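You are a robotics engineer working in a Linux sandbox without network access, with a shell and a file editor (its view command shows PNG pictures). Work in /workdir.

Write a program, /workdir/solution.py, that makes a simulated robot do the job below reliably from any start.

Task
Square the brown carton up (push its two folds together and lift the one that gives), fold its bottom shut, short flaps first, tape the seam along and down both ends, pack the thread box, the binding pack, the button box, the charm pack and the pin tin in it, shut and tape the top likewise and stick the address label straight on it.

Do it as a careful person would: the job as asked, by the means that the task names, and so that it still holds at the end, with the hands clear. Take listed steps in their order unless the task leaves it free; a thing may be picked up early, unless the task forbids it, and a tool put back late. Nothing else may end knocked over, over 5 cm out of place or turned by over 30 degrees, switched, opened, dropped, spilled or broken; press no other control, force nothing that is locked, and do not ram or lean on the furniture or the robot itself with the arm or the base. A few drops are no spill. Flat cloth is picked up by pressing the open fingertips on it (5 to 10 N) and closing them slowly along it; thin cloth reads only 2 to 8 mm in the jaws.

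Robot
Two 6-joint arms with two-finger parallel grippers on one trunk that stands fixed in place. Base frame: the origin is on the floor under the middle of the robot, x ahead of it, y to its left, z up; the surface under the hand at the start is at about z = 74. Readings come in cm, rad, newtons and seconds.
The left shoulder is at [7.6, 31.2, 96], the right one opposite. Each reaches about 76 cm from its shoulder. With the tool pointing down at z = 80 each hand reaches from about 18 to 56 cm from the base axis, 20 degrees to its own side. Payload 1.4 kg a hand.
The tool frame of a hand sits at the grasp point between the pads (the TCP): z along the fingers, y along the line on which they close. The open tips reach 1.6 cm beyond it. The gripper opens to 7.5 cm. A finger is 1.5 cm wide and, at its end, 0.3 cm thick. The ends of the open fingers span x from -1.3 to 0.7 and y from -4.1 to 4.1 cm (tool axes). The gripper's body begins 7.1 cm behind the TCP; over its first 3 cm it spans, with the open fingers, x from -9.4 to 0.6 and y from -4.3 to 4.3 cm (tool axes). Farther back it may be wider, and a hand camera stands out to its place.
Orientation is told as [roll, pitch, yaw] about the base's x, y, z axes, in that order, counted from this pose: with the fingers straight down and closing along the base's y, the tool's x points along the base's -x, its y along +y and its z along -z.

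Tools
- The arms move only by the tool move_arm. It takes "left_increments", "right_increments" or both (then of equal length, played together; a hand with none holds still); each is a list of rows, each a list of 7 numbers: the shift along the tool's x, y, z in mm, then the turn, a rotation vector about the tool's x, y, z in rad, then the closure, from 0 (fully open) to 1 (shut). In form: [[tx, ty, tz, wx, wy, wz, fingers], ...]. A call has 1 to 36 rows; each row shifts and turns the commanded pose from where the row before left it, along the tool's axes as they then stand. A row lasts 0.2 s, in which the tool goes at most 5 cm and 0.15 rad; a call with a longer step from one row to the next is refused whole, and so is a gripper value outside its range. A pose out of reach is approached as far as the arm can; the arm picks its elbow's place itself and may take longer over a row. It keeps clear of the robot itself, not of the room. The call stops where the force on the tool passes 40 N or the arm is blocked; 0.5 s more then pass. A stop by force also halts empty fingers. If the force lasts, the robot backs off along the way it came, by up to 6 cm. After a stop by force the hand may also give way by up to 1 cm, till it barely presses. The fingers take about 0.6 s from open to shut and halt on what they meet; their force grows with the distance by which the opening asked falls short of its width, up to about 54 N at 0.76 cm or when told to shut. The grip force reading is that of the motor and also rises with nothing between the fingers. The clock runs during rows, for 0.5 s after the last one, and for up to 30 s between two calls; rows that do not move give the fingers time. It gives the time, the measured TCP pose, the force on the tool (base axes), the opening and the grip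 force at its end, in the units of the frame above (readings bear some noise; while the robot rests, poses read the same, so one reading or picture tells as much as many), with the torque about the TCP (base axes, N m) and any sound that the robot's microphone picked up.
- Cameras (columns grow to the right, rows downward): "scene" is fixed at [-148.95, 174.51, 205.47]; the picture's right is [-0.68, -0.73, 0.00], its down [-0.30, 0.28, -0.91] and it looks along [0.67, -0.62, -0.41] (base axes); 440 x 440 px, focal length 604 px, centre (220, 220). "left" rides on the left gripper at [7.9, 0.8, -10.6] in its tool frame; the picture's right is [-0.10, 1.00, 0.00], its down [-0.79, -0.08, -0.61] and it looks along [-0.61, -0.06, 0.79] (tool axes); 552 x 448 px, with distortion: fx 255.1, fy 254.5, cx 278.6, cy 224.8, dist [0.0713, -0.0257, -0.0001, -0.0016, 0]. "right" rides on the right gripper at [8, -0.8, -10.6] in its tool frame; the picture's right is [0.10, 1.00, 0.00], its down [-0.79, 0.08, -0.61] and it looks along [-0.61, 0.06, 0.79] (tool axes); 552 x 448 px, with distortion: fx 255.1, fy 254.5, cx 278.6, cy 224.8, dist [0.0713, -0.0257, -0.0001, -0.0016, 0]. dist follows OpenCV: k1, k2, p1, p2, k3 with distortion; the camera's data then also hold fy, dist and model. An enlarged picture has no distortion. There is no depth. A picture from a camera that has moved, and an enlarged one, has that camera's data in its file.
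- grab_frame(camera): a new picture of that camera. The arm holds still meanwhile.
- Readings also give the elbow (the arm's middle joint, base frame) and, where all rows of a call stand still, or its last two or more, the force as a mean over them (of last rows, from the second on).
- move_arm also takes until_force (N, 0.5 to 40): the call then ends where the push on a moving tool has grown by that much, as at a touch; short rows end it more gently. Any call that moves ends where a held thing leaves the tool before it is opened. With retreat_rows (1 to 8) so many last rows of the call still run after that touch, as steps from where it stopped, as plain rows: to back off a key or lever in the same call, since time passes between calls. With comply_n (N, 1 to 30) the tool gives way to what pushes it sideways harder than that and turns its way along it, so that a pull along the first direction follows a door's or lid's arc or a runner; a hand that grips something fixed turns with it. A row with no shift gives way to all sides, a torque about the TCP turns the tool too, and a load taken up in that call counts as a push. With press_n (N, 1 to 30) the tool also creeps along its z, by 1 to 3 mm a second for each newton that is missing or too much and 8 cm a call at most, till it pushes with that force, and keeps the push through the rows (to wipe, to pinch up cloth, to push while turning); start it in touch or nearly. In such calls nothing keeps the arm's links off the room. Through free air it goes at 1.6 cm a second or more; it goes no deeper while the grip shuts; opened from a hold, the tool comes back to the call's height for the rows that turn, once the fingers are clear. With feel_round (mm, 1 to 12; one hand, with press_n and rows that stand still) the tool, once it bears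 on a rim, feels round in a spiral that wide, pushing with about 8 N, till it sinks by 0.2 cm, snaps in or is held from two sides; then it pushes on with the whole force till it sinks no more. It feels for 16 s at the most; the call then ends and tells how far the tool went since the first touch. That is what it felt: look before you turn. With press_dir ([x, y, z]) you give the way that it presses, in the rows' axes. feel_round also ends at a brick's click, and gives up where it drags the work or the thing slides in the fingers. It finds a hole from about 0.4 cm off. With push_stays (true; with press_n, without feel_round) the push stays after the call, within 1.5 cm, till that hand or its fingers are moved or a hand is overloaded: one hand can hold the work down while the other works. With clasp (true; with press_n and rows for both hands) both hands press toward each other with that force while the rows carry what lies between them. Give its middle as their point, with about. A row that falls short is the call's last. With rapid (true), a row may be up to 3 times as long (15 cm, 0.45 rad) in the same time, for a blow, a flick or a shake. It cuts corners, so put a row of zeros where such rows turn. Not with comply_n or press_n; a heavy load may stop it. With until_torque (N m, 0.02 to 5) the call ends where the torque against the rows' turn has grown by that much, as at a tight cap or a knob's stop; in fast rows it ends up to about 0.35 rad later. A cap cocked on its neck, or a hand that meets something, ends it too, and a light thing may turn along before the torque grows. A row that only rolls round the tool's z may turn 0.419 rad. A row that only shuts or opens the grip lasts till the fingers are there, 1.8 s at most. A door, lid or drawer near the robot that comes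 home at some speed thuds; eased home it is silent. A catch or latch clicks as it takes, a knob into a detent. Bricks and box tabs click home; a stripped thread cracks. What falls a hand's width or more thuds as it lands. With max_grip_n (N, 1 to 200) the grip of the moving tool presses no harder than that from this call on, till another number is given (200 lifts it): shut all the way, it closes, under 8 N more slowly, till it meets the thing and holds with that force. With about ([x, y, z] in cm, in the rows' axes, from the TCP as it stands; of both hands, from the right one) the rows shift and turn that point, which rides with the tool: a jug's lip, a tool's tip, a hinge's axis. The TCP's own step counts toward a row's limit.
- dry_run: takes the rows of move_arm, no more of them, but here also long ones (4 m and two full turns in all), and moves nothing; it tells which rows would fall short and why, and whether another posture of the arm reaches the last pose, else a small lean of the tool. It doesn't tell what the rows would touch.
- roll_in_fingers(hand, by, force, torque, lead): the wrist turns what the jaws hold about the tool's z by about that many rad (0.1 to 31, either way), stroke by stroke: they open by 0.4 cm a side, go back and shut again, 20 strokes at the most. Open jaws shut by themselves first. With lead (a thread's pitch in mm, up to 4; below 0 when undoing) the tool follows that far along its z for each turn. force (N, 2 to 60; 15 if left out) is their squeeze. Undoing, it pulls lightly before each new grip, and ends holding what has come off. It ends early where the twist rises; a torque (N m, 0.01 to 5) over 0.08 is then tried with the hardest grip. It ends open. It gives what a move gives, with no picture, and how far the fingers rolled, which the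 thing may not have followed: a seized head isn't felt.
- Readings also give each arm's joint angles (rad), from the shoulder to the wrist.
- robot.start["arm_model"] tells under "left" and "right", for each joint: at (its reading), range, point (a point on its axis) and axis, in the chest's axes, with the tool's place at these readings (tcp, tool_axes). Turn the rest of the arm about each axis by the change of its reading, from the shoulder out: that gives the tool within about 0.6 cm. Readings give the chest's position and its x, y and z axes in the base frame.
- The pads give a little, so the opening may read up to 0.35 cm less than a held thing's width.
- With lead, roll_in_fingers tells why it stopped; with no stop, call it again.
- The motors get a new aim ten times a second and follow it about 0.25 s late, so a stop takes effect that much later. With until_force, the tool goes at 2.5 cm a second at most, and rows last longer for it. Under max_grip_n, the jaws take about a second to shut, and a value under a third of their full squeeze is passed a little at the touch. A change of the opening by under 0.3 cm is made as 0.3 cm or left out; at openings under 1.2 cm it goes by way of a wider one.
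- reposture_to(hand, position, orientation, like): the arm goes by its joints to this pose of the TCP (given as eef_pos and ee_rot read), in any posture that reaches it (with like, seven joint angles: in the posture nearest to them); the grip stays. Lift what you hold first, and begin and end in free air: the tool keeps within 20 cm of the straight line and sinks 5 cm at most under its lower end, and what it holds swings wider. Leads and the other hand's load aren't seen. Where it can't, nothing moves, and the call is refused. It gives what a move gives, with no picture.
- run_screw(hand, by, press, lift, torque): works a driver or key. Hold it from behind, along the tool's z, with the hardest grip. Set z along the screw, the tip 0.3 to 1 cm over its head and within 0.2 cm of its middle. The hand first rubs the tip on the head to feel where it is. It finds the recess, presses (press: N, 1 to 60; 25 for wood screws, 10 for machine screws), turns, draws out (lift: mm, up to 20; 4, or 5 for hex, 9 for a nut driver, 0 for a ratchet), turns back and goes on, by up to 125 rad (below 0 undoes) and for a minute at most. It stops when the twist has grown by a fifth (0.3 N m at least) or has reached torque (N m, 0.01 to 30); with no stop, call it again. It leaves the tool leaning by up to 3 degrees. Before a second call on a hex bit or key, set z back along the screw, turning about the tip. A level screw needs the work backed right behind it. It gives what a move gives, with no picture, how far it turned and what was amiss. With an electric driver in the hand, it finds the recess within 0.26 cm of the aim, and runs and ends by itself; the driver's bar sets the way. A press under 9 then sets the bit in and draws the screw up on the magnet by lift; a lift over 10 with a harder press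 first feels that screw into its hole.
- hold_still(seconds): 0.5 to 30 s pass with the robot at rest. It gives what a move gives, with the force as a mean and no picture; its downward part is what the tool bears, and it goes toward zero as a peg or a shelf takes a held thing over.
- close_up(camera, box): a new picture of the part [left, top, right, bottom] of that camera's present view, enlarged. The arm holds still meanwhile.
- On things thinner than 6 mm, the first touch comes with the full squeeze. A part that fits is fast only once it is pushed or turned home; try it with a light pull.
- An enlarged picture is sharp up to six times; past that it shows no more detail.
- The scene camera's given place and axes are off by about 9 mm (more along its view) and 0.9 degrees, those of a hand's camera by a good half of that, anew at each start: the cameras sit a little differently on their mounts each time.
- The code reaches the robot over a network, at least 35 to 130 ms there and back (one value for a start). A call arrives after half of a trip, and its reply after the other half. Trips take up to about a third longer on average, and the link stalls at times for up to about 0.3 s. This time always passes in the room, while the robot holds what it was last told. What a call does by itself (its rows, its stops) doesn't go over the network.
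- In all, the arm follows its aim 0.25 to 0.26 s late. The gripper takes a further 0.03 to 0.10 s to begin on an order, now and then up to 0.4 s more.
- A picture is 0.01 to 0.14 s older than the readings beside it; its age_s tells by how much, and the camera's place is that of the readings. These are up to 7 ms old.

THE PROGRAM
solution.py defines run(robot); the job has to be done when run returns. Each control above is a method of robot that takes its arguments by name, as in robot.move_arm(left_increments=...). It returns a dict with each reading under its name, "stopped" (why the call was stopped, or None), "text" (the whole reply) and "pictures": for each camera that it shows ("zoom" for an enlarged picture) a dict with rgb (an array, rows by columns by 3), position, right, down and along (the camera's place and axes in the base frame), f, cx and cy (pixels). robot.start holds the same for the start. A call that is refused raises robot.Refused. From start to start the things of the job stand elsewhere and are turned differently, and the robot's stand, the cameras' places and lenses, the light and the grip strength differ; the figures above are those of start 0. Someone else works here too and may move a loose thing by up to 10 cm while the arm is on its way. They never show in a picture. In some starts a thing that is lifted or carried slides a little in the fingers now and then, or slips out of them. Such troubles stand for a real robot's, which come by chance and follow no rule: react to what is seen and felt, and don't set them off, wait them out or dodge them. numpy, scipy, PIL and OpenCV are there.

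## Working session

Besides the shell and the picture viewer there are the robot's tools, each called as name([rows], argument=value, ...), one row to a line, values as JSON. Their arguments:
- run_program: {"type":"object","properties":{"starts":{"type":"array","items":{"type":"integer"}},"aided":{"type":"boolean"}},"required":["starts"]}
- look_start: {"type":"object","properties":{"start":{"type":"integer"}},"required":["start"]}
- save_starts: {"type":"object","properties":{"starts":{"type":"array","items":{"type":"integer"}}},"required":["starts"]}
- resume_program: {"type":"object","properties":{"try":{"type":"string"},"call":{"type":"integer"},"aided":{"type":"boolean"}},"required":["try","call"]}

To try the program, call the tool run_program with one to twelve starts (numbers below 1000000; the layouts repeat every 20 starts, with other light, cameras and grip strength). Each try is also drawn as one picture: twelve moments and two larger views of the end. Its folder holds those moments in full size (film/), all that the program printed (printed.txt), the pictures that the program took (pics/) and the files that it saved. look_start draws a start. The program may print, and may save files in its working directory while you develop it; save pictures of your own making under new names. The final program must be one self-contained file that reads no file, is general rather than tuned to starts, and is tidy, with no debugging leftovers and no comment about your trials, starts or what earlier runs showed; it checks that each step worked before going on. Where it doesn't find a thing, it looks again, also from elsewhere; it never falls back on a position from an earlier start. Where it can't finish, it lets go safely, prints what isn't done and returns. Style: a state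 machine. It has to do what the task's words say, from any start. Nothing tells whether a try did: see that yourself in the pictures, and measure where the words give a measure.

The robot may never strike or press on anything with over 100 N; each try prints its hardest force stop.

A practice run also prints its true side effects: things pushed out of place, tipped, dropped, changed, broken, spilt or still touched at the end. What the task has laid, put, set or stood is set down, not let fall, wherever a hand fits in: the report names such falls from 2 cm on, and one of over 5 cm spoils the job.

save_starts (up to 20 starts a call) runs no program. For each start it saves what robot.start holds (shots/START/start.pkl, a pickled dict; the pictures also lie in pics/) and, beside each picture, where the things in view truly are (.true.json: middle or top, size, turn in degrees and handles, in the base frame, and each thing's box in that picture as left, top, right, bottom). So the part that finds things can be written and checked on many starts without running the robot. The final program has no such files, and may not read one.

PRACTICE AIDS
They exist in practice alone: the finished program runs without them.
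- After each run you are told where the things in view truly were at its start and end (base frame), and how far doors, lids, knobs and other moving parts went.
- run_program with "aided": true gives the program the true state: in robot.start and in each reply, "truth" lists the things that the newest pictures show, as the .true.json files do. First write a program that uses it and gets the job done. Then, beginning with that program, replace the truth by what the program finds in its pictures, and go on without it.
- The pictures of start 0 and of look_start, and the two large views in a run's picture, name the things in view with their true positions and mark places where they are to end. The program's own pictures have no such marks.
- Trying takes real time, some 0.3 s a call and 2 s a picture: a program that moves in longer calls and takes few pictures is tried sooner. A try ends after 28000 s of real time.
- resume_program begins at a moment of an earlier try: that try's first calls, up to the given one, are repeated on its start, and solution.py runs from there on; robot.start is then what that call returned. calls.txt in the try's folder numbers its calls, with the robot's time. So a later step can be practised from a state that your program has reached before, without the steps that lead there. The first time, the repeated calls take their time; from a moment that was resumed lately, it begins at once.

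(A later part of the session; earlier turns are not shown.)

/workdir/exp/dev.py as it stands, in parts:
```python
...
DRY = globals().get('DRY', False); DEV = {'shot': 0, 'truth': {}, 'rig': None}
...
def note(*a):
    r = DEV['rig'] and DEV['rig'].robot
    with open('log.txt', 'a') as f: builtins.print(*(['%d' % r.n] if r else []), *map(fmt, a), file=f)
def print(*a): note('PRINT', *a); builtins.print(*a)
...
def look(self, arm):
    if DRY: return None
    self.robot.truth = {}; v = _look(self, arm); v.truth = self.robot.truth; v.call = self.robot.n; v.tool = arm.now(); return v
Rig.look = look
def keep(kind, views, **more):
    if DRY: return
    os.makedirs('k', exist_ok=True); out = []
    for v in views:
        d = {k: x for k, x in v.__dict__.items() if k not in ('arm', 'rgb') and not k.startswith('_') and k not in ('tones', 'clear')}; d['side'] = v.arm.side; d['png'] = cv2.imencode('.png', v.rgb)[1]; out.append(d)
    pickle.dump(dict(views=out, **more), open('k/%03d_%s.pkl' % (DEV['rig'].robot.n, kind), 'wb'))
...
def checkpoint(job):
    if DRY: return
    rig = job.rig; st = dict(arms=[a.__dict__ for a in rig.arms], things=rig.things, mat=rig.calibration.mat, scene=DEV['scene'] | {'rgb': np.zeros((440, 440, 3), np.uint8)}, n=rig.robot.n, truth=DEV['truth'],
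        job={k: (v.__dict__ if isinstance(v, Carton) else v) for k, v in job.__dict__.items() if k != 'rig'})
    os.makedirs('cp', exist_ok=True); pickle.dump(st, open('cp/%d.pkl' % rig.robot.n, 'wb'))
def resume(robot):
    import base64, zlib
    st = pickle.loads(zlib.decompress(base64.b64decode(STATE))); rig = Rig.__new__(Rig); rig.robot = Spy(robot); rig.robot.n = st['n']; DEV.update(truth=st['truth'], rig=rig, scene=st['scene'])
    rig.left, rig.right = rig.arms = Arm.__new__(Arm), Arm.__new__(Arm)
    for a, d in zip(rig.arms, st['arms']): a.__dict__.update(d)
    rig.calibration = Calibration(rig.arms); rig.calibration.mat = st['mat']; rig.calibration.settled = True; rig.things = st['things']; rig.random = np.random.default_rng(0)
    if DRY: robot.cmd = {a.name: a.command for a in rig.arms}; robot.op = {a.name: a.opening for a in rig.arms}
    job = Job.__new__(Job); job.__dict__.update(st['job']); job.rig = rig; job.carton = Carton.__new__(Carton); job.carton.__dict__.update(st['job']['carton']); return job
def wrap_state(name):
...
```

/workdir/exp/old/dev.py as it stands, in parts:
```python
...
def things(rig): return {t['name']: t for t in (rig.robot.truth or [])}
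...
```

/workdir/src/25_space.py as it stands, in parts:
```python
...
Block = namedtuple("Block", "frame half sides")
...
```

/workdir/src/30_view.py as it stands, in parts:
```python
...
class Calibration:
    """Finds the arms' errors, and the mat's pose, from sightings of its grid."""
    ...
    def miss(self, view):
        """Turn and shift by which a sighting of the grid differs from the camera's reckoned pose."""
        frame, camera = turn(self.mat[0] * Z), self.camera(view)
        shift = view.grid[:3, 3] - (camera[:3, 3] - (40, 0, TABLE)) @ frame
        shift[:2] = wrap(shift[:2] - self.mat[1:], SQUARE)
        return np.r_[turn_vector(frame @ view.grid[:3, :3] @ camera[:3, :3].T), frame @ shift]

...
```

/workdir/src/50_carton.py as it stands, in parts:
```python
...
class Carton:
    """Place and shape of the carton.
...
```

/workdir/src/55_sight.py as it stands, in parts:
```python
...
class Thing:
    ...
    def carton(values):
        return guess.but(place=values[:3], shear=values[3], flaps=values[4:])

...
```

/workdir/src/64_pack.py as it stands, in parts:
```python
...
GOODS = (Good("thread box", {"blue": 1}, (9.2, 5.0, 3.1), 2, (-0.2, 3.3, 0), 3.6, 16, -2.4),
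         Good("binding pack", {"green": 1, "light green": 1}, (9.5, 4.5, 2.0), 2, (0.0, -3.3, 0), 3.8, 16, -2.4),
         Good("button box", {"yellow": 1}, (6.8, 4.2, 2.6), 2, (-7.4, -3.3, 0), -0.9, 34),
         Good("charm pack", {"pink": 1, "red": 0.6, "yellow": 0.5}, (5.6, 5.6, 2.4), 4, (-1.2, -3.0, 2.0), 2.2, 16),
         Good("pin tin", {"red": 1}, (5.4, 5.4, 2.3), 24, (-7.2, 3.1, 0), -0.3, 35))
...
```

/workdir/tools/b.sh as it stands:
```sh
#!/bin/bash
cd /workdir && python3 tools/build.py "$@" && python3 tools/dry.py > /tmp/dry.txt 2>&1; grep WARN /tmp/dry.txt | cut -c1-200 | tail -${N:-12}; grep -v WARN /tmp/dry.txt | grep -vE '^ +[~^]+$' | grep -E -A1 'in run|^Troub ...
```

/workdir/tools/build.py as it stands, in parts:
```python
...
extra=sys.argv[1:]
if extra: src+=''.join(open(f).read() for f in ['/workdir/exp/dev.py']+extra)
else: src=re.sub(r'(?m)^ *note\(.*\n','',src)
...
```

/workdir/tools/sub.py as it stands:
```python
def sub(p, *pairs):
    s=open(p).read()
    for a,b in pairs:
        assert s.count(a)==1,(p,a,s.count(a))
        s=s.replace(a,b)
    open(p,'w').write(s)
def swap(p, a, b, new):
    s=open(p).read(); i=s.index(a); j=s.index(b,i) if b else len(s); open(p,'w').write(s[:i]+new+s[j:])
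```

run_program(starts=[0,1,2,3,9,12], aided=true)

```text
start 0: the program crashed; ended at 17 s after 21 calls; force stops 0; side effects: none; picture: runs/061_start0/film.png
truly, at the start (base frame, cm): thread box middle [58.1, 22.6, 76.1], turned -103.0 degrees; brown carton inside top [37.8, -9.6, 82.3], turned -92.0 degrees; binding pack middle [49.4, 24.6, 75.6], turned -103.0 degrees; button box middle [40.9, 27.7, 75.9], turned -103.0 degrees; charm pack middle [52.8, 12.8, 75.8], turned -103.0 degrees; pin tin middle [41.1, 15.8, 75.7], turned -103.0 degrees; address label middle [60.0, -30.3, 81.5], turned -102.0 degrees; red tape gun middle [44.8, -47.2, 76.9], turned 2.0 degrees; brown carton right bottom flap middle [33.0, -29.0, 74.5], turned to -0.0 degrees (shut 90.0, open 0.0); brown carton right wall middle [41.7, -29.3, 74.5], turned to 2.0 degrees (shut 90.0, open 0.0); brown carton back bottom flap middle [32.7, -25.5, 75.1], turned to 0.0 degrees (shut 90.0, open 0.0); brown carton back wall middle [41.8, -25.7, 75.1], turned to 178.0 degrees (shut 90.0, open 0.0); brown carton back top flap middle [51.0, -26.0, 75.1], turned to 0.0 degrees (shut 90.0, open 0.0); label feeder middle [62.6, -30.8, 77.7], turned -102.0 degrees; order board middle [48.4, 20.2, 74.3], turned -103.0 degrees
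truly, at the end (base frame, cm): brown carton middle [42.3, -9.7, 74.2], turned -92.0 degrees; thread box middle [58.1, 22.6, 76.1], turned -103.0 degrees; brown carton inside top [37.8, -9.6, 82.3], turned -92.0 degrees; binding pack middle [49.4, 24.6, 75.6], turned -103.0 degrees; button box middle [40.9, 27.7, 75.9], turned -103.0 degrees; charm pack middle [52.8, 12.8, 75.8], turned -103.0 degrees; pin tin middle [41.1, 15.8, 75.7], turned -103.0 degrees; address label middle [60.0, -30.3, 81.5], turned -102.0 degrees; brown carton back bottom flap middle [32.7, -25.5, 75.1], turned to 0.0 degrees (shut 90.0, open 0.0); brown carton back wall middle [41.8, -25.7, 75.1], turned to 178.0 degrees (shut 90.0, open 0.0); order board middle [48.4, 20.2, 74.3], turned -103.0 degrees; brown carton back top flap middle [51.0, -26.0, 75.1], turned to 0.0 degrees (shut 90.0, open 0.0); brown carton front bottom flap middle [33.1, -9.5, 74.2], turned to 0.0 degrees (shut 90.0, open 0.0); brown carton left bottom flap middle [33.6, -6.0, 74.8], turned to 0.0 degrees (shut 90.0, open 0.0); red tape gun middle [44.8, -47.2, 76.9], turned 2.0 degrees; brown carton left wall middle [42.3, -6.2, 74.8], turned to 2.0 degrees (shut 90.0, open 0.0)
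truly, parts that move: brown carton right bottom flap turns from 90 (shut) to 0 (open) degrees: -0 at the start, -0 to -0 on the way, -0 at the end; brown carton right wall turns from 90 (shut) to 0 (open) degrees: 2 at the start, 2 to 2 on the way, 2 at the end; brown carton back bottom flap turns from 90 (shut) to 0 (open) degrees: 0 at the start, 0 to 0 on the way, 0 at the end; brown carton back wall turns from 90 (shut) to 0 (open) degrees: 178 at the start, 178 to 178 on the way, 178 at the end; brown carton back top flap turns from 90 (shut) to 0 (open) degrees: 0 at the start, 0 to 0 on the way, 0 at the end; brown carton left bottom flap turns from 90 (shut) to 0 (open) degrees: 0 at the start, 0 to 0 on the way, 0 at the end; brown carton front bottom flap turns from 90 (shut) to 0 (open) degrees: 0 at the start, 0 to 0 on the way, 0 at the end; brown carton left wall turns from 90 (shut) to 0 (open) degrees: 2 at the start, 2 to 2 on the way, 2 at the end
Traceback (most recent call last):
  File "solution.py", line 1929, in run
    Job(robot).run()
    ~~~~~~~~~~~~~~^^
  File "solution.py", line 1729, in run
    state = state()
  File "solution.py", line 2032, in state
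    if name != 'survey': checkpoint(self)
                         ~~~~~~~~~~^^^^^^
  File "solution.py", line 2020, in checkpoint
    os.makedirs('cp', exist_ok=True); pickle.dump(st, open('cp/%d.pkl' % rig.robot.n, 'wb'))
                                      ~~~~~~~~~~~^^^^^^^^^^^^^^^^^^^^^^^^^^^^^^^^^^^^^^^^^^^
_pickle.PicklingError: Can't pickle <class '<run_path>.Block'>: import of module '<run_path>' failed

start 1: the program crashed; ended at 16 s after 21 calls; force stops 0; side effects: none; picture: runs/061_start1/film.png
truly, at the start (base frame, cm): brown carton middle [37.0, -10.2, 74.2], turned -81.0 degrees; thread box middle [56.9, 26.5, 76.1], turned -91.0 degrees; brown carton inside top [32.6, -10.9, 82.3], turned -81.0 degrees; binding pack middle [47.9, 26.6, 75.6], turned -91.0 degrees; button box middle [38.9, 27.8, 75.9], turned -91.0 degrees; charm pack middle [53.7, 15.8, 75.8], turned -91.0 degrees; pin tin middle [41.7, 16.2, 75.7], turned -91.0 degrees; address label middle [62.3, -30.8, 81.5], turned -81.0 degrees; brown carton left bottom flap middle [27.8, -8.1, 74.8], turned to 0.0 degrees (shut 90.0, open 0.0); brown carton front bottom flap middle [28.0, -11.6, 74.2], turned to 0.0 degrees (shut 90.0, open 0.0); brown carton left wall middle [36.5, -6.8, 74.8], turned to 2.0 degrees (shut 90.0, open 0.0); brown carton left top flap middle [45.1, -5.5, 74.8], turned to 0.0 degrees (shut 90.0, open 0.0); brown carton back bottom flap middle [30.4, -27.4, 75.1], turned to 0.0 degrees (shut 90.0, open 0.0); brown carton front top flap middle [46.0, -8.9, 74.2], turned to 0.0 degrees (shut 90.0, open 0.0); brown carton back wall middle [39.4, -26.0, 75.1], turned to 178.0 degrees (shut 90.0, open 0.0); brown carton back top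 flap middle [48.4, -24.7, 75.1], turned to 0.0 degrees (shut 90.0, open 0.0)
truly, at the end (base frame, cm): brown carton middle [37.0, -10.2, 74.2], turned -81.0 degrees; thread box middle [56.9, 26.5, 76.1], turned -91.0 degrees; brown carton inside top [32.6, -10.9, 82.3], turned -81.0 degrees; binding pack middle [47.9, 26.6, 75.6], turned -91.0 degrees; button box middle [38.9, 27.8, 75.9], turned -91.0 degrees; charm pack middle [53.7, 15.8, 75.8], turned -91.0 degrees; pin tin middle [41.7, 16.2, 75.7], turned -91.0 degrees; address label middle [62.3, -30.8, 81.5], turned -81.0 degrees; brown carton back bottom flap middle [30.4, -27.4, 75.1], turned to 0.0 degrees (shut 90.0, open 0.0); brown carton back wall middle [39.4, -26.0, 75.1], turned to 178.0 degrees (shut 90.0, open 0.0); order board middle [47.8, 22.1, 74.3], turned -91.0 degrees; brown carton back top flap middle [48.4, -24.7, 75.1], turned to 0.0 degrees (shut 90.0, open 0.0); brown carton front bottom flap middle [28.0, -11.6, 74.2], turned to 0.0 degrees (shut 90.0, open 0.0); brown carton left bottom flap middle [27.8, -8.1, 74.8], turned to 0.0 degrees (shut 90.0, open 0.0); red tape gun middle [44.1, -46.4, 76.9], turned -1.0 degrees; brown carton left wall middle [36.5, -6.8, 74.8], turned to 2.0 degrees (shut 90.0, open 0.0)
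truly, parts that move: brown carton left bottom flap turns from 90 (shut) to 0 (open) degrees: 0 at the start, 0 to 0 on the way, 0 at the end; brown carton front bottom flap turns from 90 (shut) to 0 (open) degrees: 0 at the start, 0 to 0 on the way, 0 at the end; brown carton left wall turns from 90 (shut) to 0 (open) degrees: 2 at the start, 2 to 2 on the way, 2 at the end; brown carton left top flap turns from 90 (shut) to 0 (open) degrees: 0 at the start, 0 to 0 on the way, 0 at the end; brown carton back bottom flap turns from 90 (shut) to 0 (open) degrees: 0 at the start, 0 to 0 on the way, 0 at the end; brown carton front top flap turns from 90 (shut) to 0 (open) degrees: 0 at the start, 0 to 0 on the way, 0 at the end; brown carton back wall turns from 90 (shut) to 0 (open) degrees: 178 at the start, 178 to 178 on the way, 178 at the end; brown carton back top flap turns from 90 (shut) to 0 (open) degrees: 0 at the start, 0 to 0 on the way, 0 at the end
Traceback (most recent call last):
  File "solution.py", line 1929, in run
    Job(robot).run()
    ~~~~~~~~~~~~~~^^
  File "solution.py", line 1729, in run
    state = state()
  File "solution.py", line 2032, in state
    if name != 'survey': checkpoint(self)
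                         ~~~~~~~~~~^^^^^^
  File "solution.py", line 2020, in checkpoint
    os.makedirs('cp', exist_ok=True); pickle.dump(st, open('cp/%d.pkl' % rig.robot.n, 'wb'))
                                      ~~~~~~~~~~~^^^^^^^^^^^^^^^^^^^^^^^^^^^^^^^^^^^^^^^^^^^
_pickle.PicklingError: Can't pickle <class '<run_path>.Block'>: import of module '<run_path>' failed

start 2: the program crashed; ended at 16 s after 21 calls; force stops 0; side effects: none; picture: runs/061_start2/film.png
truly, at the start (base frame, cm): brown carton middle [41.9, -9.5, 74.2], turned -107.0 degrees; thread box middle [56.3, 24.6, 76.1], turned -89.0 degrees; brown carton inside top [37.6, -8.2, 82.3], turned -107.0 degrees; binding pack middle [47.3, 24.5, 75.6], turned -89.0 degrees; button box middle [38.3, 25.4, 75.9], turned -89.0 degrees; charm pack middle [53.4, 13.9, 75.8], turned -89.0 degrees; pin tin middle [41.4, 14.0, 75.7], turned -89.0 degrees; address label middle [62.1, -31.2, 81.5], turned -104.0 degrees; order board middle [47.4, 20.0, 74.3], turned -89.0 degrees; brown carton front bottom flap middle [33.2, -6.8, 74.2], turned to 0.0 degrees (shut 90.0, open 0.0); brown carton left bottom flap middle [34.6, -3.6, 74.8], turned to 0.0 degrees (shut 90.0, open 0.0); brown carton back bottom flap middle [28.5, -22.1, 75.1], turned to 0.0 degrees (shut 90.0, open 0.0); brown carton left wall middle [42.9, -6.2, 74.8], turned to 2.0 degrees (shut 90.0, open 0.0); brown carton back wall middle [37.2, -24.8, 75.1], turned to 178.0 degrees (shut 90.0, open 0.0); brown carton left top flap middle [51.3, -8.8, 74.8], turned to 0.0 degrees (shut 90.0, open 0.0); brown carton front top flap middle [50.6, -12.2, 74.2], turned to 0.0 degrees (shut 90.0, open 0.0)
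truly, at the end (base frame, cm): brown carton middle [41.9, -9.5, 74.2], turned -107.0 degrees; thread box middle [56.3, 24.6, 76.1], turned -89.0 degrees; brown carton inside top [37.6, -8.2, 82.3], turned -107.0 degrees; binding pack middle [47.3, 24.5, 75.6], turned -89.0 degrees; button box middle [38.3, 25.4, 75.9], turned -89.0 degrees; charm pack middle [53.4, 13.9, 75.8], turned -89.0 degrees; pin tin middle [41.4, 14.0, 75.7], turned -89.0 degrees; address label middle [62.1, -31.2, 81.5], turned -104.0 degrees; brown carton back wall middle [37.2, -24.8, 75.1], turned to 178.0 degrees (shut 90.0, open 0.0); brown carton back bottom flap middle [28.5, -22.1, 75.1], turned to 0.0 degrees (shut 90.0, open 0.0); brown carton back top flap middle [45.9, -27.5, 75.1], turned to 0.0 degrees (shut 90.0, open 0.0); order board middle [47.4, 20.0, 74.3], turned -89.0 degrees; brown carton front bottom flap middle [33.2, -6.8, 74.2], turned to 0.0 degrees (shut 90.0, open 0.0); red tape gun middle [45.2, -47.2, 76.9], turned -1.0 degrees; brown carton left bottom flap middle [34.6, -3.6, 74.8], turned to 0.0 degrees (shut 90.0, open 0.0); brown carton left wall middle [42.9, -6.2, 74.8], turned to 2.0 degrees (shut 90.0, open 0.0)
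truly, parts that move: brown carton front bottom flap turns from 90 (shut) to 0 (open) degrees: 0 at the start, 0 to 0 on the way, 0 at the end; brown carton left bottom flap turns from 90 (shut) to 0 (open) degrees: 0 at the start, 0 to 0 on the way, 0 at the end; brown carton back bottom flap turns from 90 (shut) to 0 (open) degrees: 0 at the start, 0 to 0 on the way, 0 at the end; brown carton left wall turns from 90 (shut) to 0 (open) degrees: 2 at the start, 2 to 2 on the way, 2 at the end; brown carton back wall turns from 90 (shut) to 0 (open) degrees: 178 at the start, 178 to 178 on the way, 178 at the end; brown carton left top flap turns from 90 (shut) to 0 (open) degrees: 0 at the start, 0 to 0 on the way, 0 at the end; brown carton front top flap turns from 90 (shut) to 0 (open) degrees: 0 at the start, 0 to 0 on the way, 0 at the end; brown carton back top flap turns from 90 (shut) to 0 (open) degrees: 0 at the start, 0 to 0 on the way, 0 at the end
Traceback (most recent call last):
  File "solution.py", line 1929, in run
    Job(robot).run()
    ~~~~~~~~~~~~~~^^
  File "solution.py", line 1729, in run
    state = state()
  File "solution.py", line 2032, in state
    if name != 'survey': checkpoint(self)
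                         ~~~~~~~~~~^^^^^^
  File "solution.py", line 2020, in checkpoint
    os.makedirs('cp', exist_ok=True); pickle.dump(st, open('cp/%d.pkl' % rig.robot.n, 'wb'))
                                      ~~~~~~~~~~~^^^^^^^^^^^^^^^^^^^^^^^^^^^^^^^^^^^^^^^^^^^
_pickle.PicklingError: Can't pickle <class '<run_path>.Block'>: import of module '<run_path>' failed

start 3: the program crashed; ended at 15 s after 21 calls; force stops 0; side effects: none; picture: runs/061_start3/film.png
truly, at the start (base frame, cm): brown carton middle [36.3, -10.1, 74.2], turned -96.0 degrees; thread box middle [57.3, 25.7, 76.1], turned -94.0 degrees; brown carton inside top [31.9, -9.6, 82.3], turned -96.0 degrees; binding pack middle [48.3, 26.4, 75.6], turned -94.0 degrees; button box middle [39.4, 28.1, 75.9], turned -94.0 degrees; charm pack middle [53.5, 15.3, 75.8], turned -94.0 degrees; pin tin middle [41.6, 16.4, 75.7], turned -94.0 degrees; address label middle [59.4, -30.1, 81.5], turned -114.0 degrees; brown carton front bottom flap middle [27.2, -9.1, 74.2], turned to 0.0 degrees (shut 90.0, open 0.0); brown carton left bottom flap middle [28.0, -5.7, 74.8], turned to 0.0 degrees (shut 90.0, open 0.0); brown carton left wall middle [36.7, -6.6, 74.8], turned to 2.0 degrees (shut 90.0, open 0.0); brown carton back bottom flap middle [25.5, -25.0, 75.1], turned to 0.0 degrees (shut 90.0, open 0.0); brown carton back wall middle [34.5, -26.0, 75.1], turned to 178.0 degrees (shut 90.0, open 0.0); brown carton left top flap middle [45.4, -7.6, 74.8], turned to 0.0 degrees (shut 90.0, open 0.0); brown carton front top flap middle [45.4, -11.1, 74.2], turned to 0.0 degrees (shut 90.0, open 0.0); brown carton back top flap middle [43.6, -27.0, 75.1], turned to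 0.0 degrees (shut 90.0, open 0.0)
truly, at the end (base frame, cm): brown carton middle [36.3, -10.1, 74.2], turned -96.0 degrees; thread box middle [57.3, 25.7, 76.1], turned -94.0 degrees; brown carton inside top [31.9, -9.6, 82.3], turned -96.0 degrees; binding pack middle [48.3, 26.4, 75.6], turned -94.0 degrees; button box middle [39.4, 28.1, 75.9], turned -94.0 degrees; charm pack middle [53.5, 15.3, 75.8], turned -94.0 degrees; pin tin middle [41.6, 16.4, 75.7], turned -94.0 degrees; address label middle [59.4, -30.1, 81.5], turned -114.0 degrees; brown carton back wall middle [34.5, -26.0, 75.1], turned to 178.0 degrees (shut 90.0, open 0.0); brown carton back bottom flap middle [25.5, -25.0, 75.1], turned to 0.0 degrees (shut 90.0, open 0.0); brown carton back top flap middle [43.6, -27.0, 75.1], turned to 0.0 degrees (shut 90.0, open 0.0); order board middle [48.0, 21.9, 74.3], turned -94.0 degrees; brown carton front bottom flap middle [27.2, -9.1, 74.2], turned to 0.0 degrees (shut 90.0, open 0.0); brown carton left wall middle [36.7, -6.6, 74.8], turned to 2.0 degrees (shut 90.0, open 0.0); brown carton front top flap middle [45.4, -11.1, 74.2], turned to 0.0 degrees (shut 90.0, open 0.0); red tape gun middle [44.9, -47.0, 76.9], turned 0.0 degrees
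truly, parts that move: brown carton front bottom flap turns from 90 (shut) to 0 (open) degrees: 0 at the start, 0 to 0 on the way, 0 at the end; brown carton left bottom flap turns from 90 (shut) to 0 (open) degrees: 0 at the start, 0 to 0 on the way, 0 at the end; brown carton left wall turns from 90 (shut) to 0 (open) degrees: 2 at the start, 2 to 2 on the way, 2 at the end; brown carton back bottom flap turns from 90 (shut) to 0 (open) degrees: 0 at the start, 0 to 0 on the way, 0 at the end; brown carton back wall turns from 90 (shut) to 0 (open) degrees: 178 at the start, 178 to 178 on the way, 178 at the end; brown carton left top flap turns from 90 (shut) to 0 (open) degrees: 0 at the start, 0 to 0 on the way, 0 at the end; brown carton front top flap turns from 90 (shut) to 0 (open) degrees: 0 at the start, 0 to 0 on the way, 0 at the end; brown carton back top flap turns from 90 (shut) to 0 (open) degrees: 0 at the start, 0 to 0 on the way, 0 at the end
Traceback (most recent call last):
  File "solution.py", line 1929, in run
    Job(robot).run()
    ~~~~~~~~~~~~~~^^
  File "solution.py", line 1729, in run
    state = state()
  File "solution.py", line 2032, in state
    if name != 'survey': checkpoint(self)
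                         ~~~~~~~~~~^^^^^^
  File "solution.py", line 2020, in checkpoint
    os.makedirs('cp', exist_ok=True); pickle.dump(st, open('cp/%d.pkl' % rig.robot.n, 'wb'))
                                      ~~~~~~~~~~~^^^^^^^^^^^^^^^^^^^^^^^^^^^^^^^^^^^^^^^^^^^
_pickle.PicklingError: Can't pickle <class '<run_path>.Block'>: import of module '<run_path>' failed

start 9: the program crashed; ended at 15 s after 21 calls; force stops 0; side effects: none; picture: runs/061_start9/film.png
truly, at the start (base frame, cm): brown carton middle [36.2, -6.3, 74.2], turned -60.0 degrees; thread box middle [56.9, 27.2, 76.1], turned -90.0 degrees; brown carton inside top [32.4, -8.6, 82.3], turned -60.0 degrees; binding pack middle [47.9, 27.3, 75.6], turned -90.0 degrees; button box middle [38.9, 28.3, 75.9], turned -90.0 degrees; charm pack middle [53.9, 16.5, 75.8], turned -90.0 degrees; pin tin middle [41.9, 16.8, 75.7], turned -90.0 degrees; address label middle [61.9, -31.2, 81.5], turned -86.0 degrees; order board middle [47.9, 22.8, 74.3], turned -90.0 degrees; brown carton left top flap middle [42.0, 1.2, 74.8], turned to 0.0 degrees (shut 90.0, open 0.0); red tape gun middle [42.2, -48.0, 76.9], turned 0.0 degrees; brown carton left wall middle [34.4, -3.3, 74.8], turned to 2.0 degrees (shut 90.0, open 0.0); brown carton front top flap middle [44.1, -1.7, 74.2], turned to 0.0 degrees (shut 90.0, open 0.0); brown carton right bottom flap middle [38.5, -27.5, 74.5], turned to -0.0 degrees (shut 90.0, open 0.0); brown carton back bottom flap middle [36.4, -24.7, 75.1], turned to 0.0 degrees (shut 90.0, open 0.0); brown carton left bottom flap middle [26.9, -7.7, 74.8], turned to 0.0 degrees (shut 90.0, open 0.0)
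truly, at the end (base frame, cm): brown carton middle [36.2, -6.3, 74.2], turned -60.0 degrees; thread box middle [56.9, 27.2, 76.1], turned -90.0 degrees; brown carton inside top [32.4, -8.6, 82.3], turned -60.0 degrees; binding pack middle [47.9, 27.3, 75.6], turned -90.0 degrees; button box middle [38.9, 28.3, 75.9], turned -90.0 degrees; charm pack middle [53.9, 16.5, 75.8], turned -90.0 degrees; pin tin middle [41.9, 16.8, 75.7], turned -90.0 degrees; address label middle [61.9, -31.2, 81.5], turned -86.0 degrees; brown carton back bottom flap middle [36.4, -24.7, 75.1], turned to 0.0 degrees (shut 90.0, open 0.0); brown carton back wall middle [44.3, -20.1, 75.1], turned to 178.0 degrees (shut 90.0, open 0.0); order board middle [47.9, 22.8, 74.3], turned -90.0 degrees; brown carton front bottom flap middle [28.3, -10.9, 74.2], turned to 0.0 degrees (shut 90.0, open 0.0); brown carton left bottom flap middle [26.9, -7.7, 74.8], turned to 0.0 degrees (shut 90.0, open 0.0); red tape gun middle [42.2, -48.0, 76.9], turned 0.0 degrees; brown carton left top flap middle [42.0, 1.2, 74.8], turned to 0.0 degrees (shut 90.0, open 0.0); brown carton back top flap middle [52.2, -15.5, 75.1], turned to 0.0 degrees (shut 90.0, open 0.0)
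truly, parts that move: brown carton left top flap turns from 90 (shut) to 0 (open) degrees: 0 at the start, 0 to 0 on the way, 0 at the end; brown carton left wall turns from 90 (shut) to 0 (open) degrees: 2 at the start, 2 to 2 on the way, 2 at the end; brown carton front top flap turns from 90 (shut) to 0 (open) degrees: 0 at the start, 0 to 0 on the way, 0 at the end; brown carton right bottom flap turns from 90 (shut) to 0 (open) degrees: -0 at the start, -0 to -0 on the way, -0 at the end; brown carton back bottom flap turns from 90 (shut) to 0 (open) degrees: 0 at the start, 0 to 0 on the way, 0 at the end; brown carton left bottom flap turns from 90 (shut) to 0 (open) degrees: 0 at the start, 0 to 0 on the way, 0 at the end; brown carton back wall turns from 90 (shut) to 0 (open) degrees: 178 at the start, 178 to 178 on the way, 178 at the end; brown carton front bottom flap turns from 90 (shut) to 0 (open) degrees: 0 at the start, 0 to 0 on the way, 0 at the end
Traceback (most recent call last):
  File "solution.py", line 1929, in run
    Job(robot).run()
    ~~~~~~~~~~~~~~^^
  File "solution.py", line 1729, in run
    state = state()
  File "solution.py", line 2032, in state
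    if name != 'survey': checkpoint(self)
                         ~~~~~~~~~~^^^^^^
  File "solution.py", line 2020, in checkpoint
    os.makedirs('cp', exist_ok=True); pickle.dump(st, open('cp/%d.pkl' % rig.robot.n, 'wb'))
                                      ~~~~~~~~~~~^^^^^^^^^^^^^^^^^^^^^^^^^^^^^^^^^^^^^^^^^^^
_pickle.PicklingError: Can't pickle <class '<run_path>.Block'>: import of module '<run_path>' failed

start 12: the program ran to its end; ended at 17 s after 21 calls; force stops 0; side effects: none; picture: runs/061_start12/film.png
truly, at the start (base frame, cm): thread box middle [56.0, 25.0, 76.1], turned -90.0 degrees; brown carton inside top [35.0, -8.5, 82.3], turned -90.0 degrees; binding pack middle [47.0, 25.0, 75.6], turned -90.0 degrees; button box middle [38.0, 26.0, 75.9], turned -90.0 degrees; charm pack middle [53.0, 14.3, 75.8], turned -90.0 degrees; pin tin middle [41.0, 14.5, 75.7], turned -90.0 degrees; address label middle [59.9, -31.0, 81.5], turned -90.0 degrees; brown carton left bottom flap middle [30.8, -5.0, 74.8], turned to 0.0 degrees (shut 90.0, open 0.0); brown carton front bottom flap middle [30.4, -8.5, 74.2], turned to 0.0 degrees (shut 90.0, open 0.0); brown carton left wall middle [39.5, -5.0, 74.8], turned to 2.0 degrees (shut 90.0, open 0.0); brown carton back bottom flap middle [30.4, -24.5, 75.1], turned to 0.0 degrees (shut 90.0, open 0.0); brown carton back wall middle [39.5, -24.5, 75.1], turned to 178.0 degrees (shut 90.0, open 0.0); brown carton left top flap middle [48.2, -5.0, 74.8], turned to 0.0 degrees (shut 90.0, open 0.0); brown carton front top flap middle [48.6, -8.5, 74.2], turned to 0.0 degrees (shut 90.0, open 0.0); brown carton right bottom flap middle [30.8, -28.0, 74.5], turned to -0.0 degrees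 (shut 90.0, open 0.0); brown carton right wall middle [39.5, -28.0, 74.5], turned to 2.0 degrees (shut 90.0, open 0.0)
truly, at the end (base frame, cm): brown carton middle [39.5, -8.5, 74.2], turned -90.0 degrees; thread box middle [56.0, 25.0, 76.1], turned -90.0 degrees; brown carton inside top [35.0, -8.5, 82.3], turned -90.0 degrees; binding pack middle [47.0, 25.0, 75.6], turned -90.0 degrees; button box middle [38.0, 26.0, 75.9], turned -90.0 degrees; charm pack middle [53.0, 14.3, 75.8], turned -90.0 degrees; pin tin middle [41.0, 14.5, 75.7], turned -90.0 degrees; address label middle [59.9, -31.0, 81.5], turned -90.0 degrees; brown carton back bottom flap middle [30.4, -24.5, 75.1], turned to 0.0 degrees (shut 90.0, open 0.0); brown carton right bottom flap middle [30.8, -28.0, 74.5], turned to -0.0 degrees (shut 90.0, open 0.0); brown carton back wall middle [39.5, -24.5, 75.1], turned to 178.0 degrees (shut 90.0, open 0.0); brown carton right wall middle [39.5, -28.0, 74.5], turned to 2.0 degrees (shut 90.0, open 0.0); order board middle [47.0, 20.5, 74.3], turned -90.0 degrees; brown carton back top flap middle [48.6, -24.5, 75.1], turned to 0.0 degrees (shut 90.0, open 0.0); brown carton right top flap middle [48.2, -28.0, 74.5], turned to -0.0 degrees (shut 90.0, open 0.0); brown carton front bottom flap middle [30.4, -8.5, 74.2], turned to 0.0 degrees (shut 90.0, open 0.0)
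truly, parts that move: brown carton left bottom flap turns from 90 (shut) to 0 (open) degrees: 0 at the start, 0 to 0 on the way, 0 at the end; brown carton front bottom flap turns from 90 (shut) to 0 (open) degrees: 0 at the start, 0 to 0 on the way, 0 at the end; brown carton left wall turns from 90 (shut) to 0 (open) degrees: 2 at the start, 2 to 2 on the way, 2 at the end; brown carton back bottom flap turns from 90 (shut) to 0 (open) degrees: 0 at the start, 0 to 0 on the way, 0 at the end; brown carton back wall turns from 90 (shut) to 0 (open) degrees: 178 at the start, 178 to 178 on the way, 178 at the end; brown carton left top flap turns from 90 (shut) to 0 (open) degrees: 0 at the start, 0 to 0 on the way, 0 at the end; brown carton front top flap turns from 90 (shut) to 0 (open) degrees: 0 at the start, 0 to 0 on the way, 0 at the end; brown carton right bottom flap turns from 90 (shut) to 0 (open) degrees: -0 at the start, -0 to -0 on the way, -0 at the end
Trouble in survey: the mat's grid does not show clearly.
Not done: square the carton; shut and tape its bottom; pack it; shut and tape its top; stick the label on; put the gun back
```

```bash
cd /workdir && python3 - <<'EOF'
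exec(open('tools/sub.py').read())
sub('exp/dev.py',("things=rig.things, mat","things={k: [tuple(b) for b in v] for k, v in rig.things.items()}, mat"),
 ("job={k: (v.__dict__ if isinstance(v, Carton) else v) for","job={k: (v.__dict__ if isinstance(v, Carton) else [GOODS.index(g) for g in v] if k == 'goods' else v) for"),
 ("    if DRY: return\n    rig = job.rig; st","    rig = job.rig; st"),
 ("rig.things = st['things']","rig.things = {k: [Block(*b) for b in v] for k, v in st['things'].items()}"),
 ("truth=DEV['truth'],","truth=DEV['truth'], off=DEV.get('off'),"),("DEV.update(truth=st['truth'],","DEV.update(truth=st['truth'], off=st['off'],"),
 ("job.rig = rig; job.carton = Carton.__new__(Carton); job.carton.__dict__.update(st['job']['carton']); return job",
  "job.rig = rig; DEV['job'] = job; job.goods = [GOODS[i] for i in job.goods]\n    for k, v in st['job'].items():\n        if isinstance(v, dict) and 'lying' in v: c = Carton.__new__(Carton); c.__dict__.update(v); setattr(job, k, c)\n    return job"),
 ("os.makedirs('cp', exist_ok=True); pickle.dump(st, open('cp/%d.pkl' % rig.robot.n, 'wb'))","os.makedirs('cp', exist_ok=True); data = pickle.dumps(st); assert b'__main__' not in data; open('cp/%d.pkl' % rig.robot.n, 'wb').write(data)"))
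open('exp/dev.py','a').write('''_settle = Calibration.settle
def settle(self, views):
    keep('survey', views, arms=[a.__dict__ for a in self.arms], mat=self.mat); ok = _settle(self, views)
    note('settle', ok, ''.join('-' if v.grid is None else 'x' if np.abs(self.miss(v) / self.NOISE).max() > 4 else 'o' for v in views)); return ok
Calibration.settle = settle
_run = run
def run(robot):
    try: _run(robot)
    except Exception:
        import traceback; note(traceback.format_exc()); builtins.print('Error:', traceback.format_exc()[-300:])
''')
EOF
S=9 N=1 tools/b.sh exp/truth.py; for s in 0 1 2 3 9 12; do cat runs/061_start$s/log.txt | cut -c1-170; done
```

```text
WARN [('press_label', 1696), ('lift_off', 1134)] {'left eased6': 0.6}
dry ok, t=1060
0 STATE 0 5 survey 1
21 frame off (0.54 -0.16 0)
21 carton lying (42.58 -17.9 88.55) sh 88 fl (0 0 0 0) un (0 0 0 0) q (1123 0.92) | err (0 0 0.09) sh -0 (0 0 0 0) res 0.08
21    find tape gun (45.45 -47.25 2.22) 719 0.86 0.81  err (0.11 0.11 0 0.22)
21    find address label (60.63 -30.38 168.5) 486 0.93 0.89  err (0.09 0.09 0 0.47)
21 STATE 0 5 park_gun 1
0 STATE 0 5 survey 1
21 frame off (-0.79 0.04 0)
21 carton lying (37.41 -18.11 98.76) sh 88 fl (0 -0 0 0) un (0 0 0 0) q (1064 0.91) | err (0 0 0.14) sh -0 (0 -0 0 0) res 0.07
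21    find tape gun (43.48 -46.25 -0.89) 696 0.85 0.78  err (0.17 0.12 0 0.11)
21    find address label (61.57 -30.55 9.53) 415 0.92 0.88  err (0.05 0.21 0 0.53)
21 STATE 0 5 park_gun 1
0 STATE 0 5 survey 1
21 frame off (0.58 -0.34 0)
21 carton lying (40.12 -17.5 72.83) sh 88 fl (-0 0 0 -0) un (0 0 0 0) q (1022 0.9) | err (0 0 0) sh -0 (-0 0 0 -0) res 0.06
21    find tape gun (45.71 -47.55 -0.72) 675 0.84 0.76  err (-0.07 -0.01 0 0.28)
21    find address label (62.77 -31.57 166.3) 503 0.94 0.99  err (0.09 -0.03 0 0.35)
21    find charm pack (54.2 13.45 -1.84) 478 0.87 0.76  err (0.22 -0.12 0 -2.84) true (53.4 13.9 75.8) -89.00 tilt 0
21 STATE 0 5 park_gun 1
0 STATE 0 5 survey 1
21 frame off (0.46 0.17 0)
21 carton lying (35.89 -17.89 84.03) sh 88 fl (-0 0 0 -0) un (0 0 0 0) q (1031 0.89) | err (0 0 0.39) sh -0 (-0 0 0 -0) res 0.07
21    find tape gun (45.46 -46.73 0.05) 750 0.89 0.84  err (0.11 0.1 0 0.05)
21    find address label (59.91 -29.84 156.2) 502 0.91 0.83  err (0.06 0.09 0 0.17)
21 STATE 0 5 park_gun 1
0 STATE 0 5 survey 1
21 frame off (-0.88 -0.02 0)
21 carton lying (39.37 -13.21 120.2) sh 88 fl (-0 0 0 0) un (0 0 0 0) q (1085 0.91) | err (0 0 -0.13) sh -0 (-0 0 0 0) res 0.06
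21    find tape gun (41.35 -47.98 -0.27) 711 0.85 0.72  err (0.04 0.05 0 -0.27)
21    find address label (61.02 -31.28 183.9) 472 0.90 0.76  err (0 -0.05 0 -0.05)
21 STATE 0 5 park_gun 1
0 STATE 0 5 survey 1
21 PRINT Trouble in survey: the mat's grid does not show clearly.
21 PRINT Not done: square the carton; shut and tape its bottom; pack it; shut and tape its top; stick the label on; put the gun back
```

run_program(starts=[0,9,12,2], aided=true)

```text
start 0: the program ran to its end; ended at 723 s after 343 calls; force stops 0; side effects: none; picture: runs/062_start0/film.png
truly, at the start (base frame, cm): thread box middle [58.1, 22.6, 76.1], turned -103.0 degrees; brown carton inside top [37.8, -9.6, 82.3], turned -92.0 degrees; binding pack middle [49.4, 24.6, 75.6], turned -103.0 degrees; button box middle [40.9, 27.7, 75.9], turned -103.0 degrees; charm pack middle [52.8, 12.8, 75.8], turned -103.0 degrees; pin tin middle [41.1, 15.8, 75.7], turned -103.0 degrees; address label middle [60.0, -30.3, 81.5], turned -102.0 degrees; red tape gun middle [44.8, -47.2, 76.9], turned 2.0 degrees; brown carton right bottom flap middle [33.0, -29.0, 74.5], turned to -0.0 degrees (shut 90.0, open 0.0); brown carton right wall middle [41.7, -29.3, 74.5], turned to 2.0 degrees (shut 90.0, open 0.0); brown carton back bottom flap middle [32.7, -25.5, 75.1], turned to 0.0 degrees (shut 90.0, open 0.0); brown carton back wall middle [41.8, -25.7, 75.1], turned to 178.0 degrees (shut 90.0, open 0.0); brown carton back top flap middle [51.0, -26.0, 75.1], turned to 0.0 degrees (shut 90.0, open 0.0); label feeder middle [62.6, -30.8, 77.7], turned -102.0 degrees; order board middle [48.4, 20.2, 74.3], turned -103.0 degrees
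truly, at the end (base frame, cm): button box middle [47.4, 25.9, 75.9], turned -103.0 degrees; pin tin middle [41.2, 15.8, 75.7], turned -103.0 degrees; address label middle [60.0, -30.3, 81.5], turned -102.0 degrees; order board middle [48.4, 20.2, 74.3], turned -103.0 degrees; red tape gun middle [37.2, -54.7, 76.9], turned 40.0 degrees; brown carton left wall middle [32.5, -1.2, 79.2], turned to 87.6 degrees (shut 90.0, open 0.0); brown carton front top flap middle [46.4, 0.2, 88.4], turned to -0.5 degrees (shut 90.0, open 0.0); brown carton left top flap middle [32.5, -1.2, 88.0], turned to 0.0 degrees (shut 90.0, open 0.0); swift arm middle [57.0, 30.4, 47.2], turned 0.0 degrees; long parts board middle [57.0, 30.0, 45.9], turned -90.0 degrees; swift arm middle [57.0, 37.0, 47.2], turned 0.0 degrees; block frame middle [44.5, 6.5, 46.5], turned -90.0 degrees; brown carton back top flap middle [38.8, -14.3, 88.4], turned to 0.9 degrees (shut 90.0, open 0.0); brown carton back bottom flap middle [40.8, -10.8, 74.2], turned to 90.1 degrees (shut 90.0, open 0.0); brown carton back wall middle [38.8, -14.3, 79.2], turned to 92.4 degrees (shut 90.0, open 0.0); brown carton right wall middle [52.7, -13.0, 79.2], turned to 87.6 degrees (shut 90.0, open 0.0)
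truly, parts that move: brown carton right bottom flap turns from 90 (shut) to 0 (open) degrees: -0 at the start, -0 to 153.8 on the way, 89.9 at the end; brown carton right wall turns from 90 (shut) to 0 (open) degrees: 2 at the start, 2 to 90.9 on the way, 87.6 at the end; brown carton back bottom flap turns from 90 (shut) to 0 (open) degrees: 0 at the start, -2.1 to 90.4 on the way, 90.1 at the end; brown carton back wall turns from 90 (shut) to 0 (open) degrees: 178 at the start, 45 to 178 on the way, 92.4 at the end; brown carton back top flap turns from 90 (shut) to 0 (open) degrees: 0 at the start, -0.2 to 4.5 on the way, 0.9 at the end; brown carton left bottom flap turns from 90 (shut) to 0 (open) degrees: 0 at the start, 0 to 154.6 on the way, 89.9 at the end; brown carton front bottom flap turns from 90 (shut) to 0 (open) degrees: 0 at the start, -1.6 to 90.4 on the way, 90.2 at the end; brown carton left wall turns from 90 (shut) to 0 (open) degrees: 2 at the start, 2 to 135 on the way, 87.6 at the end
Trouble in pack: the hand missed the button box.
Not done: pack it; shut and tape its top; stick the label on; put the gun back

start 9: the program ran to its end; ended at 1270 s after 599 calls; force stops 0; side effects: none; picture: runs/062_start9/film.png
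truly, at the start (base frame, cm): brown carton middle [36.2, -6.3, 74.2], turned -60.0 degrees; thread box middle [56.9, 27.2, 76.1], turned -90.0 degrees; brown carton inside top [32.4, -8.6, 82.3], turned -60.0 degrees; binding pack middle [47.9, 27.3, 75.6], turned -90.0 degrees; button box middle [38.9, 28.3, 75.9], turned -90.0 degrees; charm pack middle [53.9, 16.5, 75.8], turned -90.0 degrees; pin tin middle [41.9, 16.8, 75.7], turned -90.0 degrees; address label middle [61.9, -31.2, 81.5], turned -86.0 degrees; order board middle [47.9, 22.8, 74.3], turned -90.0 degrees; brown carton left top flap middle [42.0, 1.2, 74.8], turned to 0.0 degrees (shut 90.0, open 0.0); red tape gun middle [42.2, -48.0, 76.9], turned 0.0 degrees; brown carton left wall middle [34.4, -3.3, 74.8], turned to 2.0 degrees (shut 90.0, open 0.0); brown carton front top flap middle [44.1, -1.7, 74.2], turned to 0.0 degrees (shut 90.0, open 0.0); brown carton right bottom flap middle [38.5, -27.5, 74.5], turned to -0.0 degrees (shut 90.0, open 0.0); brown carton back bottom flap middle [36.4, -24.7, 75.1], turned to 0.0 degrees (shut 90.0, open 0.0); brown carton left bottom flap middle [26.9, -7.7, 74.8], turned to 0.0 degrees (shut 90.0, open 0.0)
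truly, at the end (base frame, cm): brown carton middle [45.2, 3.9, 79.2], turned -15.0 degrees; address label middle [42.4, -7.8, 84.5], turned -104.0 degrees; red tape gun middle [42.5, -48.3, 76.9], turned 0.0 degrees; order board middle [47.9, 22.8, 74.3], turned -90.0 degrees; brown carton back wall middle [41.1, -12.0, 79.2], turned to 90.4 degrees (shut 90.0, open 0.0); label feeder middle [64.5, -31.1, 77.7], turned -86.0 degrees; brown carton back top flap middle [42.2, -8.0, 84.3], turned to 90.3 degrees (shut 90.0, open 0.0)
truly, parts that move: brown carton left top flap turns from 90 (shut) to 0 (open) degrees: 0 at the start, -0.4 to 137.9 on the way, 90 at the end; brown carton left wall turns from 90 (shut) to 0 (open) degrees: 2 at the start, 2 to 135 on the way, 89.6 at the end; brown carton front top flap turns from 90 (shut) to 0 (open) degrees: 0 at the start, -2.1 to 90.3 on the way, 90.1 at the end; brown carton right bottom flap turns from 90 (shut) to 0 (open) degrees: -0 at the start, -0 to 155.3 on the way, 89.7 at the end; brown carton back bottom flap turns from 90 (shut) to 0 (open) degrees: 0 at the start, -4 to 90.4 on the way, 90 at the end; brown carton left bottom flap turns from 90 (shut) to 0 (open) degrees: 0 at the start, 0 to 152.5 on the way, 89.7 at the end; brown carton back wall turns from 90 (shut) to 0 (open) degrees: 178 at the start, 45 to 178 on the way, 90.4 at the end; brown carton front bottom flap turns from 90 (shut) to 0 (open) degrees: 0 at the start, -1.5 to 90.4 on the way, 90 at the end

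start 12: the program ran to its end; ended at 17 s after 21 calls; force stops 0; side effects: none; picture: runs/062_start12/film.png
truly, at the start (base frame, cm): thread box middle [56.0, 25.0, 76.1], turned -90.0 degrees; brown carton inside top [35.0, -8.5, 82.3], turned -90.0 degrees; binding pack middle [47.0, 25.0, 75.6], turned -90.0 degrees; button box middle [38.0, 26.0, 75.9], turned -90.0 degrees; charm pack middle [53.0, 14.3, 75.8], turned -90.0 degrees; pin tin middle [41.0, 14.5, 75.7], turned -90.0 degrees; address label middle [59.9, -31.0, 81.5], turned -90.0 degrees; brown carton left bottom flap middle [30.8, -5.0, 74.8], turned to 0.0 degrees (shut 90.0, open 0.0); brown carton front bottom flap middle [30.4, -8.5, 74.2], turned to 0.0 degrees (shut 90.0, open 0.0); brown carton left wall middle [39.5, -5.0, 74.8], turned to 2.0 degrees (shut 90.0, open 0.0); brown carton back bottom flap middle [30.4, -24.5, 75.1], turned to 0.0 degrees (shut 90.0, open 0.0); brown carton back wall middle [39.5, -24.5, 75.1], turned to 178.0 degrees (shut 90.0, open 0.0); brown carton left top flap middle [48.2, -5.0, 74.8], turned to 0.0 degrees (shut 90.0, open 0.0); brown carton front top flap middle [48.6, -8.5, 74.2], turned to 0.0 degrees (shut 90.0, open 0.0); brown carton right bottom flap middle [30.8, -28.0, 74.5], turned to -0.0 degrees (shut 90.0, open 0.0); brown carton right wall middle [39.5, -28.0, 74.5], turned to 2.0 degrees (shut 90.0, open 0.0)
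truly, at the end (base frame, cm): brown carton middle [39.5, -8.5, 74.2], turned -90.0 degrees; thread box middle [56.0, 25.0, 76.1], turned -90.0 degrees; brown carton inside top [35.0, -8.5, 82.3], turned -90.0 degrees; binding pack middle [47.0, 25.0, 75.6], turned -90.0 degrees; button box middle [38.0, 26.0, 75.9], turned -90.0 degrees; charm pack middle [53.0, 14.3, 75.8], turned -90.0 degrees; pin tin middle [41.0, 14.5, 75.7], turned -90.0 degrees; address label middle [59.9, -31.0, 81.5], turned -90.0 degrees; brown carton back bottom flap middle [30.4, -24.5, 75.1], turned to 0.0 degrees (shut 90.0, open 0.0); brown carton right bottom flap middle [30.8, -28.0, 74.5], turned to -0.0 degrees (shut 90.0, open 0.0); brown carton back wall middle [39.5, -24.5, 75.1], turned to 178.0 degrees (shut 90.0, open 0.0); brown carton right wall middle [39.5, -28.0, 74.5], turned to 2.0 degrees (shut 90.0, open 0.0); order board middle [47.0, 20.5, 74.3], turned -90.0 degrees; brown carton back top flap middle [48.6, -24.5, 75.1], turned to 0.0 degrees (shut 90.0, open 0.0); brown carton right top flap middle [48.2, -28.0, 74.5], turned to -0.0 degrees (shut 90.0, open 0.0); brown carton front bottom flap middle [30.4, -8.5, 74.2], turned to 0.0 degrees (shut 90.0, open 0.0)
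truly, parts that move: brown carton left bottom flap turns from 90 (shut) to 0 (open) degrees: 0 at the start, 0 to 0 on the way, 0 at the end; brown carton front bottom flap turns from 90 (shut) to 0 (open) degrees: 0 at the start, 0 to 0 on the way, 0 at the end; brown carton left wall turns from 90 (shut) to 0 (open) degrees: 2 at the start, 2 to 2 on the way, 2 at the end; brown carton back bottom flap turns from 90 (shut) to 0 (open) degrees: 0 at the start, 0 to 0 on the way, 0 at the end; brown carton back wall turns from 90 (shut) to 0 (open) degrees: 178 at the start, 178 to 178 on the way, 178 at the end; brown carton left top flap turns from 90 (shut) to 0 (open) degrees: 0 at the start, 0 to 0 on the way, 0 at the end; brown carton front top flap turns from 90 (shut) to 0 (open) degrees: 0 at the start, 0 to 0 on the way, 0 at the end; brown carton right bottom flap turns from 90 (shut) to 0 (open) degrees: -0 at the start, -0 to -0 on the way, -0 at the end
Trouble in survey: the mat's grid does not show clearly.
Not done: square the carton; shut and tape its bottom; pack it; shut and tape its top; stick the label on; put the gun back

start 2: the program ran to its end; ended at 382 s after 194 calls; force stops 0; side effects: kit carton back bottom is still touched; kit gun is still touched; picture: runs/062_start2/film.png
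truly, at the start (base frame, cm): brown carton middle [41.9, -9.5, 74.2], turned -107.0 degrees; thread box middle [56.3, 24.6, 76.1], turned -89.0 degrees; brown carton inside top [37.6, -8.2, 82.3], turned -107.0 degrees; binding pack middle [47.3, 24.5, 75.6], turned -89.0 degrees; button box middle [38.3, 25.4, 75.9], turned -89.0 degrees; charm pack middle [53.4, 13.9, 75.8], turned -89.0 degrees; pin tin middle [41.4, 14.0, 75.7], turned -89.0 degrees; address label middle [62.1, -31.2, 81.5], turned -104.0 degrees; order board middle [47.4, 20.0, 74.3], turned -89.0 degrees; brown carton front bottom flap middle [33.2, -6.8, 74.2], turned to 0.0 degrees (shut 90.0, open 0.0); brown carton left bottom flap middle [34.6, -3.6, 74.8], turned to 0.0 degrees (shut 90.0, open 0.0); brown carton back bottom flap middle [28.5, -22.1, 75.1], turned to 0.0 degrees (shut 90.0, open 0.0); brown carton left wall middle [42.9, -6.2, 74.8], turned to 2.0 degrees (shut 90.0, open 0.0); brown carton back wall middle [37.2, -24.8, 75.1], turned to 178.0 degrees (shut 90.0, open 0.0); brown carton left top flap middle [51.3, -8.8, 74.8], turned to 0.0 degrees (shut 90.0, open 0.0); brown carton front top flap middle [50.6, -12.2, 74.2], turned to 0.0 degrees (shut 90.0, open 0.0)
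truly, at the end (base frame, cm): brown carton middle [37.8, -15.4, 87.1], turned -36.0 degrees; thread box middle [56.3, 24.6, 76.1], turned -89.0 degrees; brown carton inside top [42.6, -8.8, 91.6], turned -36.0 degrees; binding pack middle [47.3, 24.5, 75.6], turned -89.0 degrees; button box middle [38.3, 25.4, 75.9], turned -89.0 degrees; charm pack middle [53.4, 13.9, 75.8], turned -89.0 degrees; pin tin middle [41.4, 14.0, 75.7], turned -89.0 degrees; address label middle [62.1, -31.2, 81.5], turned -104.0 degrees; brown carton back bottom flap middle [45.5, -5.8, 92.2], turned to 90.4 degrees (shut 90.0, open 0.0); brown carton right bottom flap middle [49.1, -13.3, 91.5], turned to 94.0 degrees (shut 90.0, open 0.0); brown carton front bottom flap middle [40.2, -12.1, 92.2], turned to 90.3 degrees (shut 90.0, open 0.0); brown carton back wall middle [47.9, -2.6, 87.1], turned to 92.4 degrees (shut 90.0, open 0.0); red tape gun middle [29.5, 1.2, 107.2], turned -37.0 degrees; brown carton left bottom flap middle [36.6, -4.6, 91.7], turned to 91.3 degrees (shut 90.0, open 0.0); brown carton right wall middle [52.3, -15.9, 87.1], turned to 87.6 degrees (shut 90.0, open 0.0); brown carton left wall middle [33.4, -2.1, 87.1], turned to 87.6 degrees (shut 90.0, open 0.0)
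truly, parts that move: brown carton front bottom flap turns from 90 (shut) to 0 (open) degrees: 0 at the start, -1.9 to 90.3 on the way, 90.3 at the end; brown carton left bottom flap turns from 90 (shut) to 0 (open) degrees: 0 at the start, 0 to 152.5 on the way, 91.3 at the end; brown carton back bottom flap turns from 90 (shut) to 0 (open) degrees: 0 at the start, -2.8 to 90.4 on the way, 90.4 at the end; brown carton left wall turns from 90 (shut) to 0 (open) degrees: 2 at the start, 2 to 135 on the way, 87.6 at the end; brown carton back wall turns from 90 (shut) to 0 (open) degrees: 178 at the start, 45 to 178 on the way, 92.4 at the end; brown carton left top flap turns from 90 (shut) to 0 (open) degrees: 0 at the start, 0 to 0 on the way, 0 at the end; brown carton front top flap turns from 90 (shut) to 0 (open) degrees: 0 at the start, 0 to 3.7 on the way, 2.2 at the end; brown carton back top flap turns from 90 (shut) to 0 (open) degrees: 0 at the start, 0 to 4.3 on the way, 1 at the end
Trouble in tape: an arm was stopped: out of reach.
Not done: shut and tape its bottom; pack it; shut and tape its top; stick the label on; put the gun back
```

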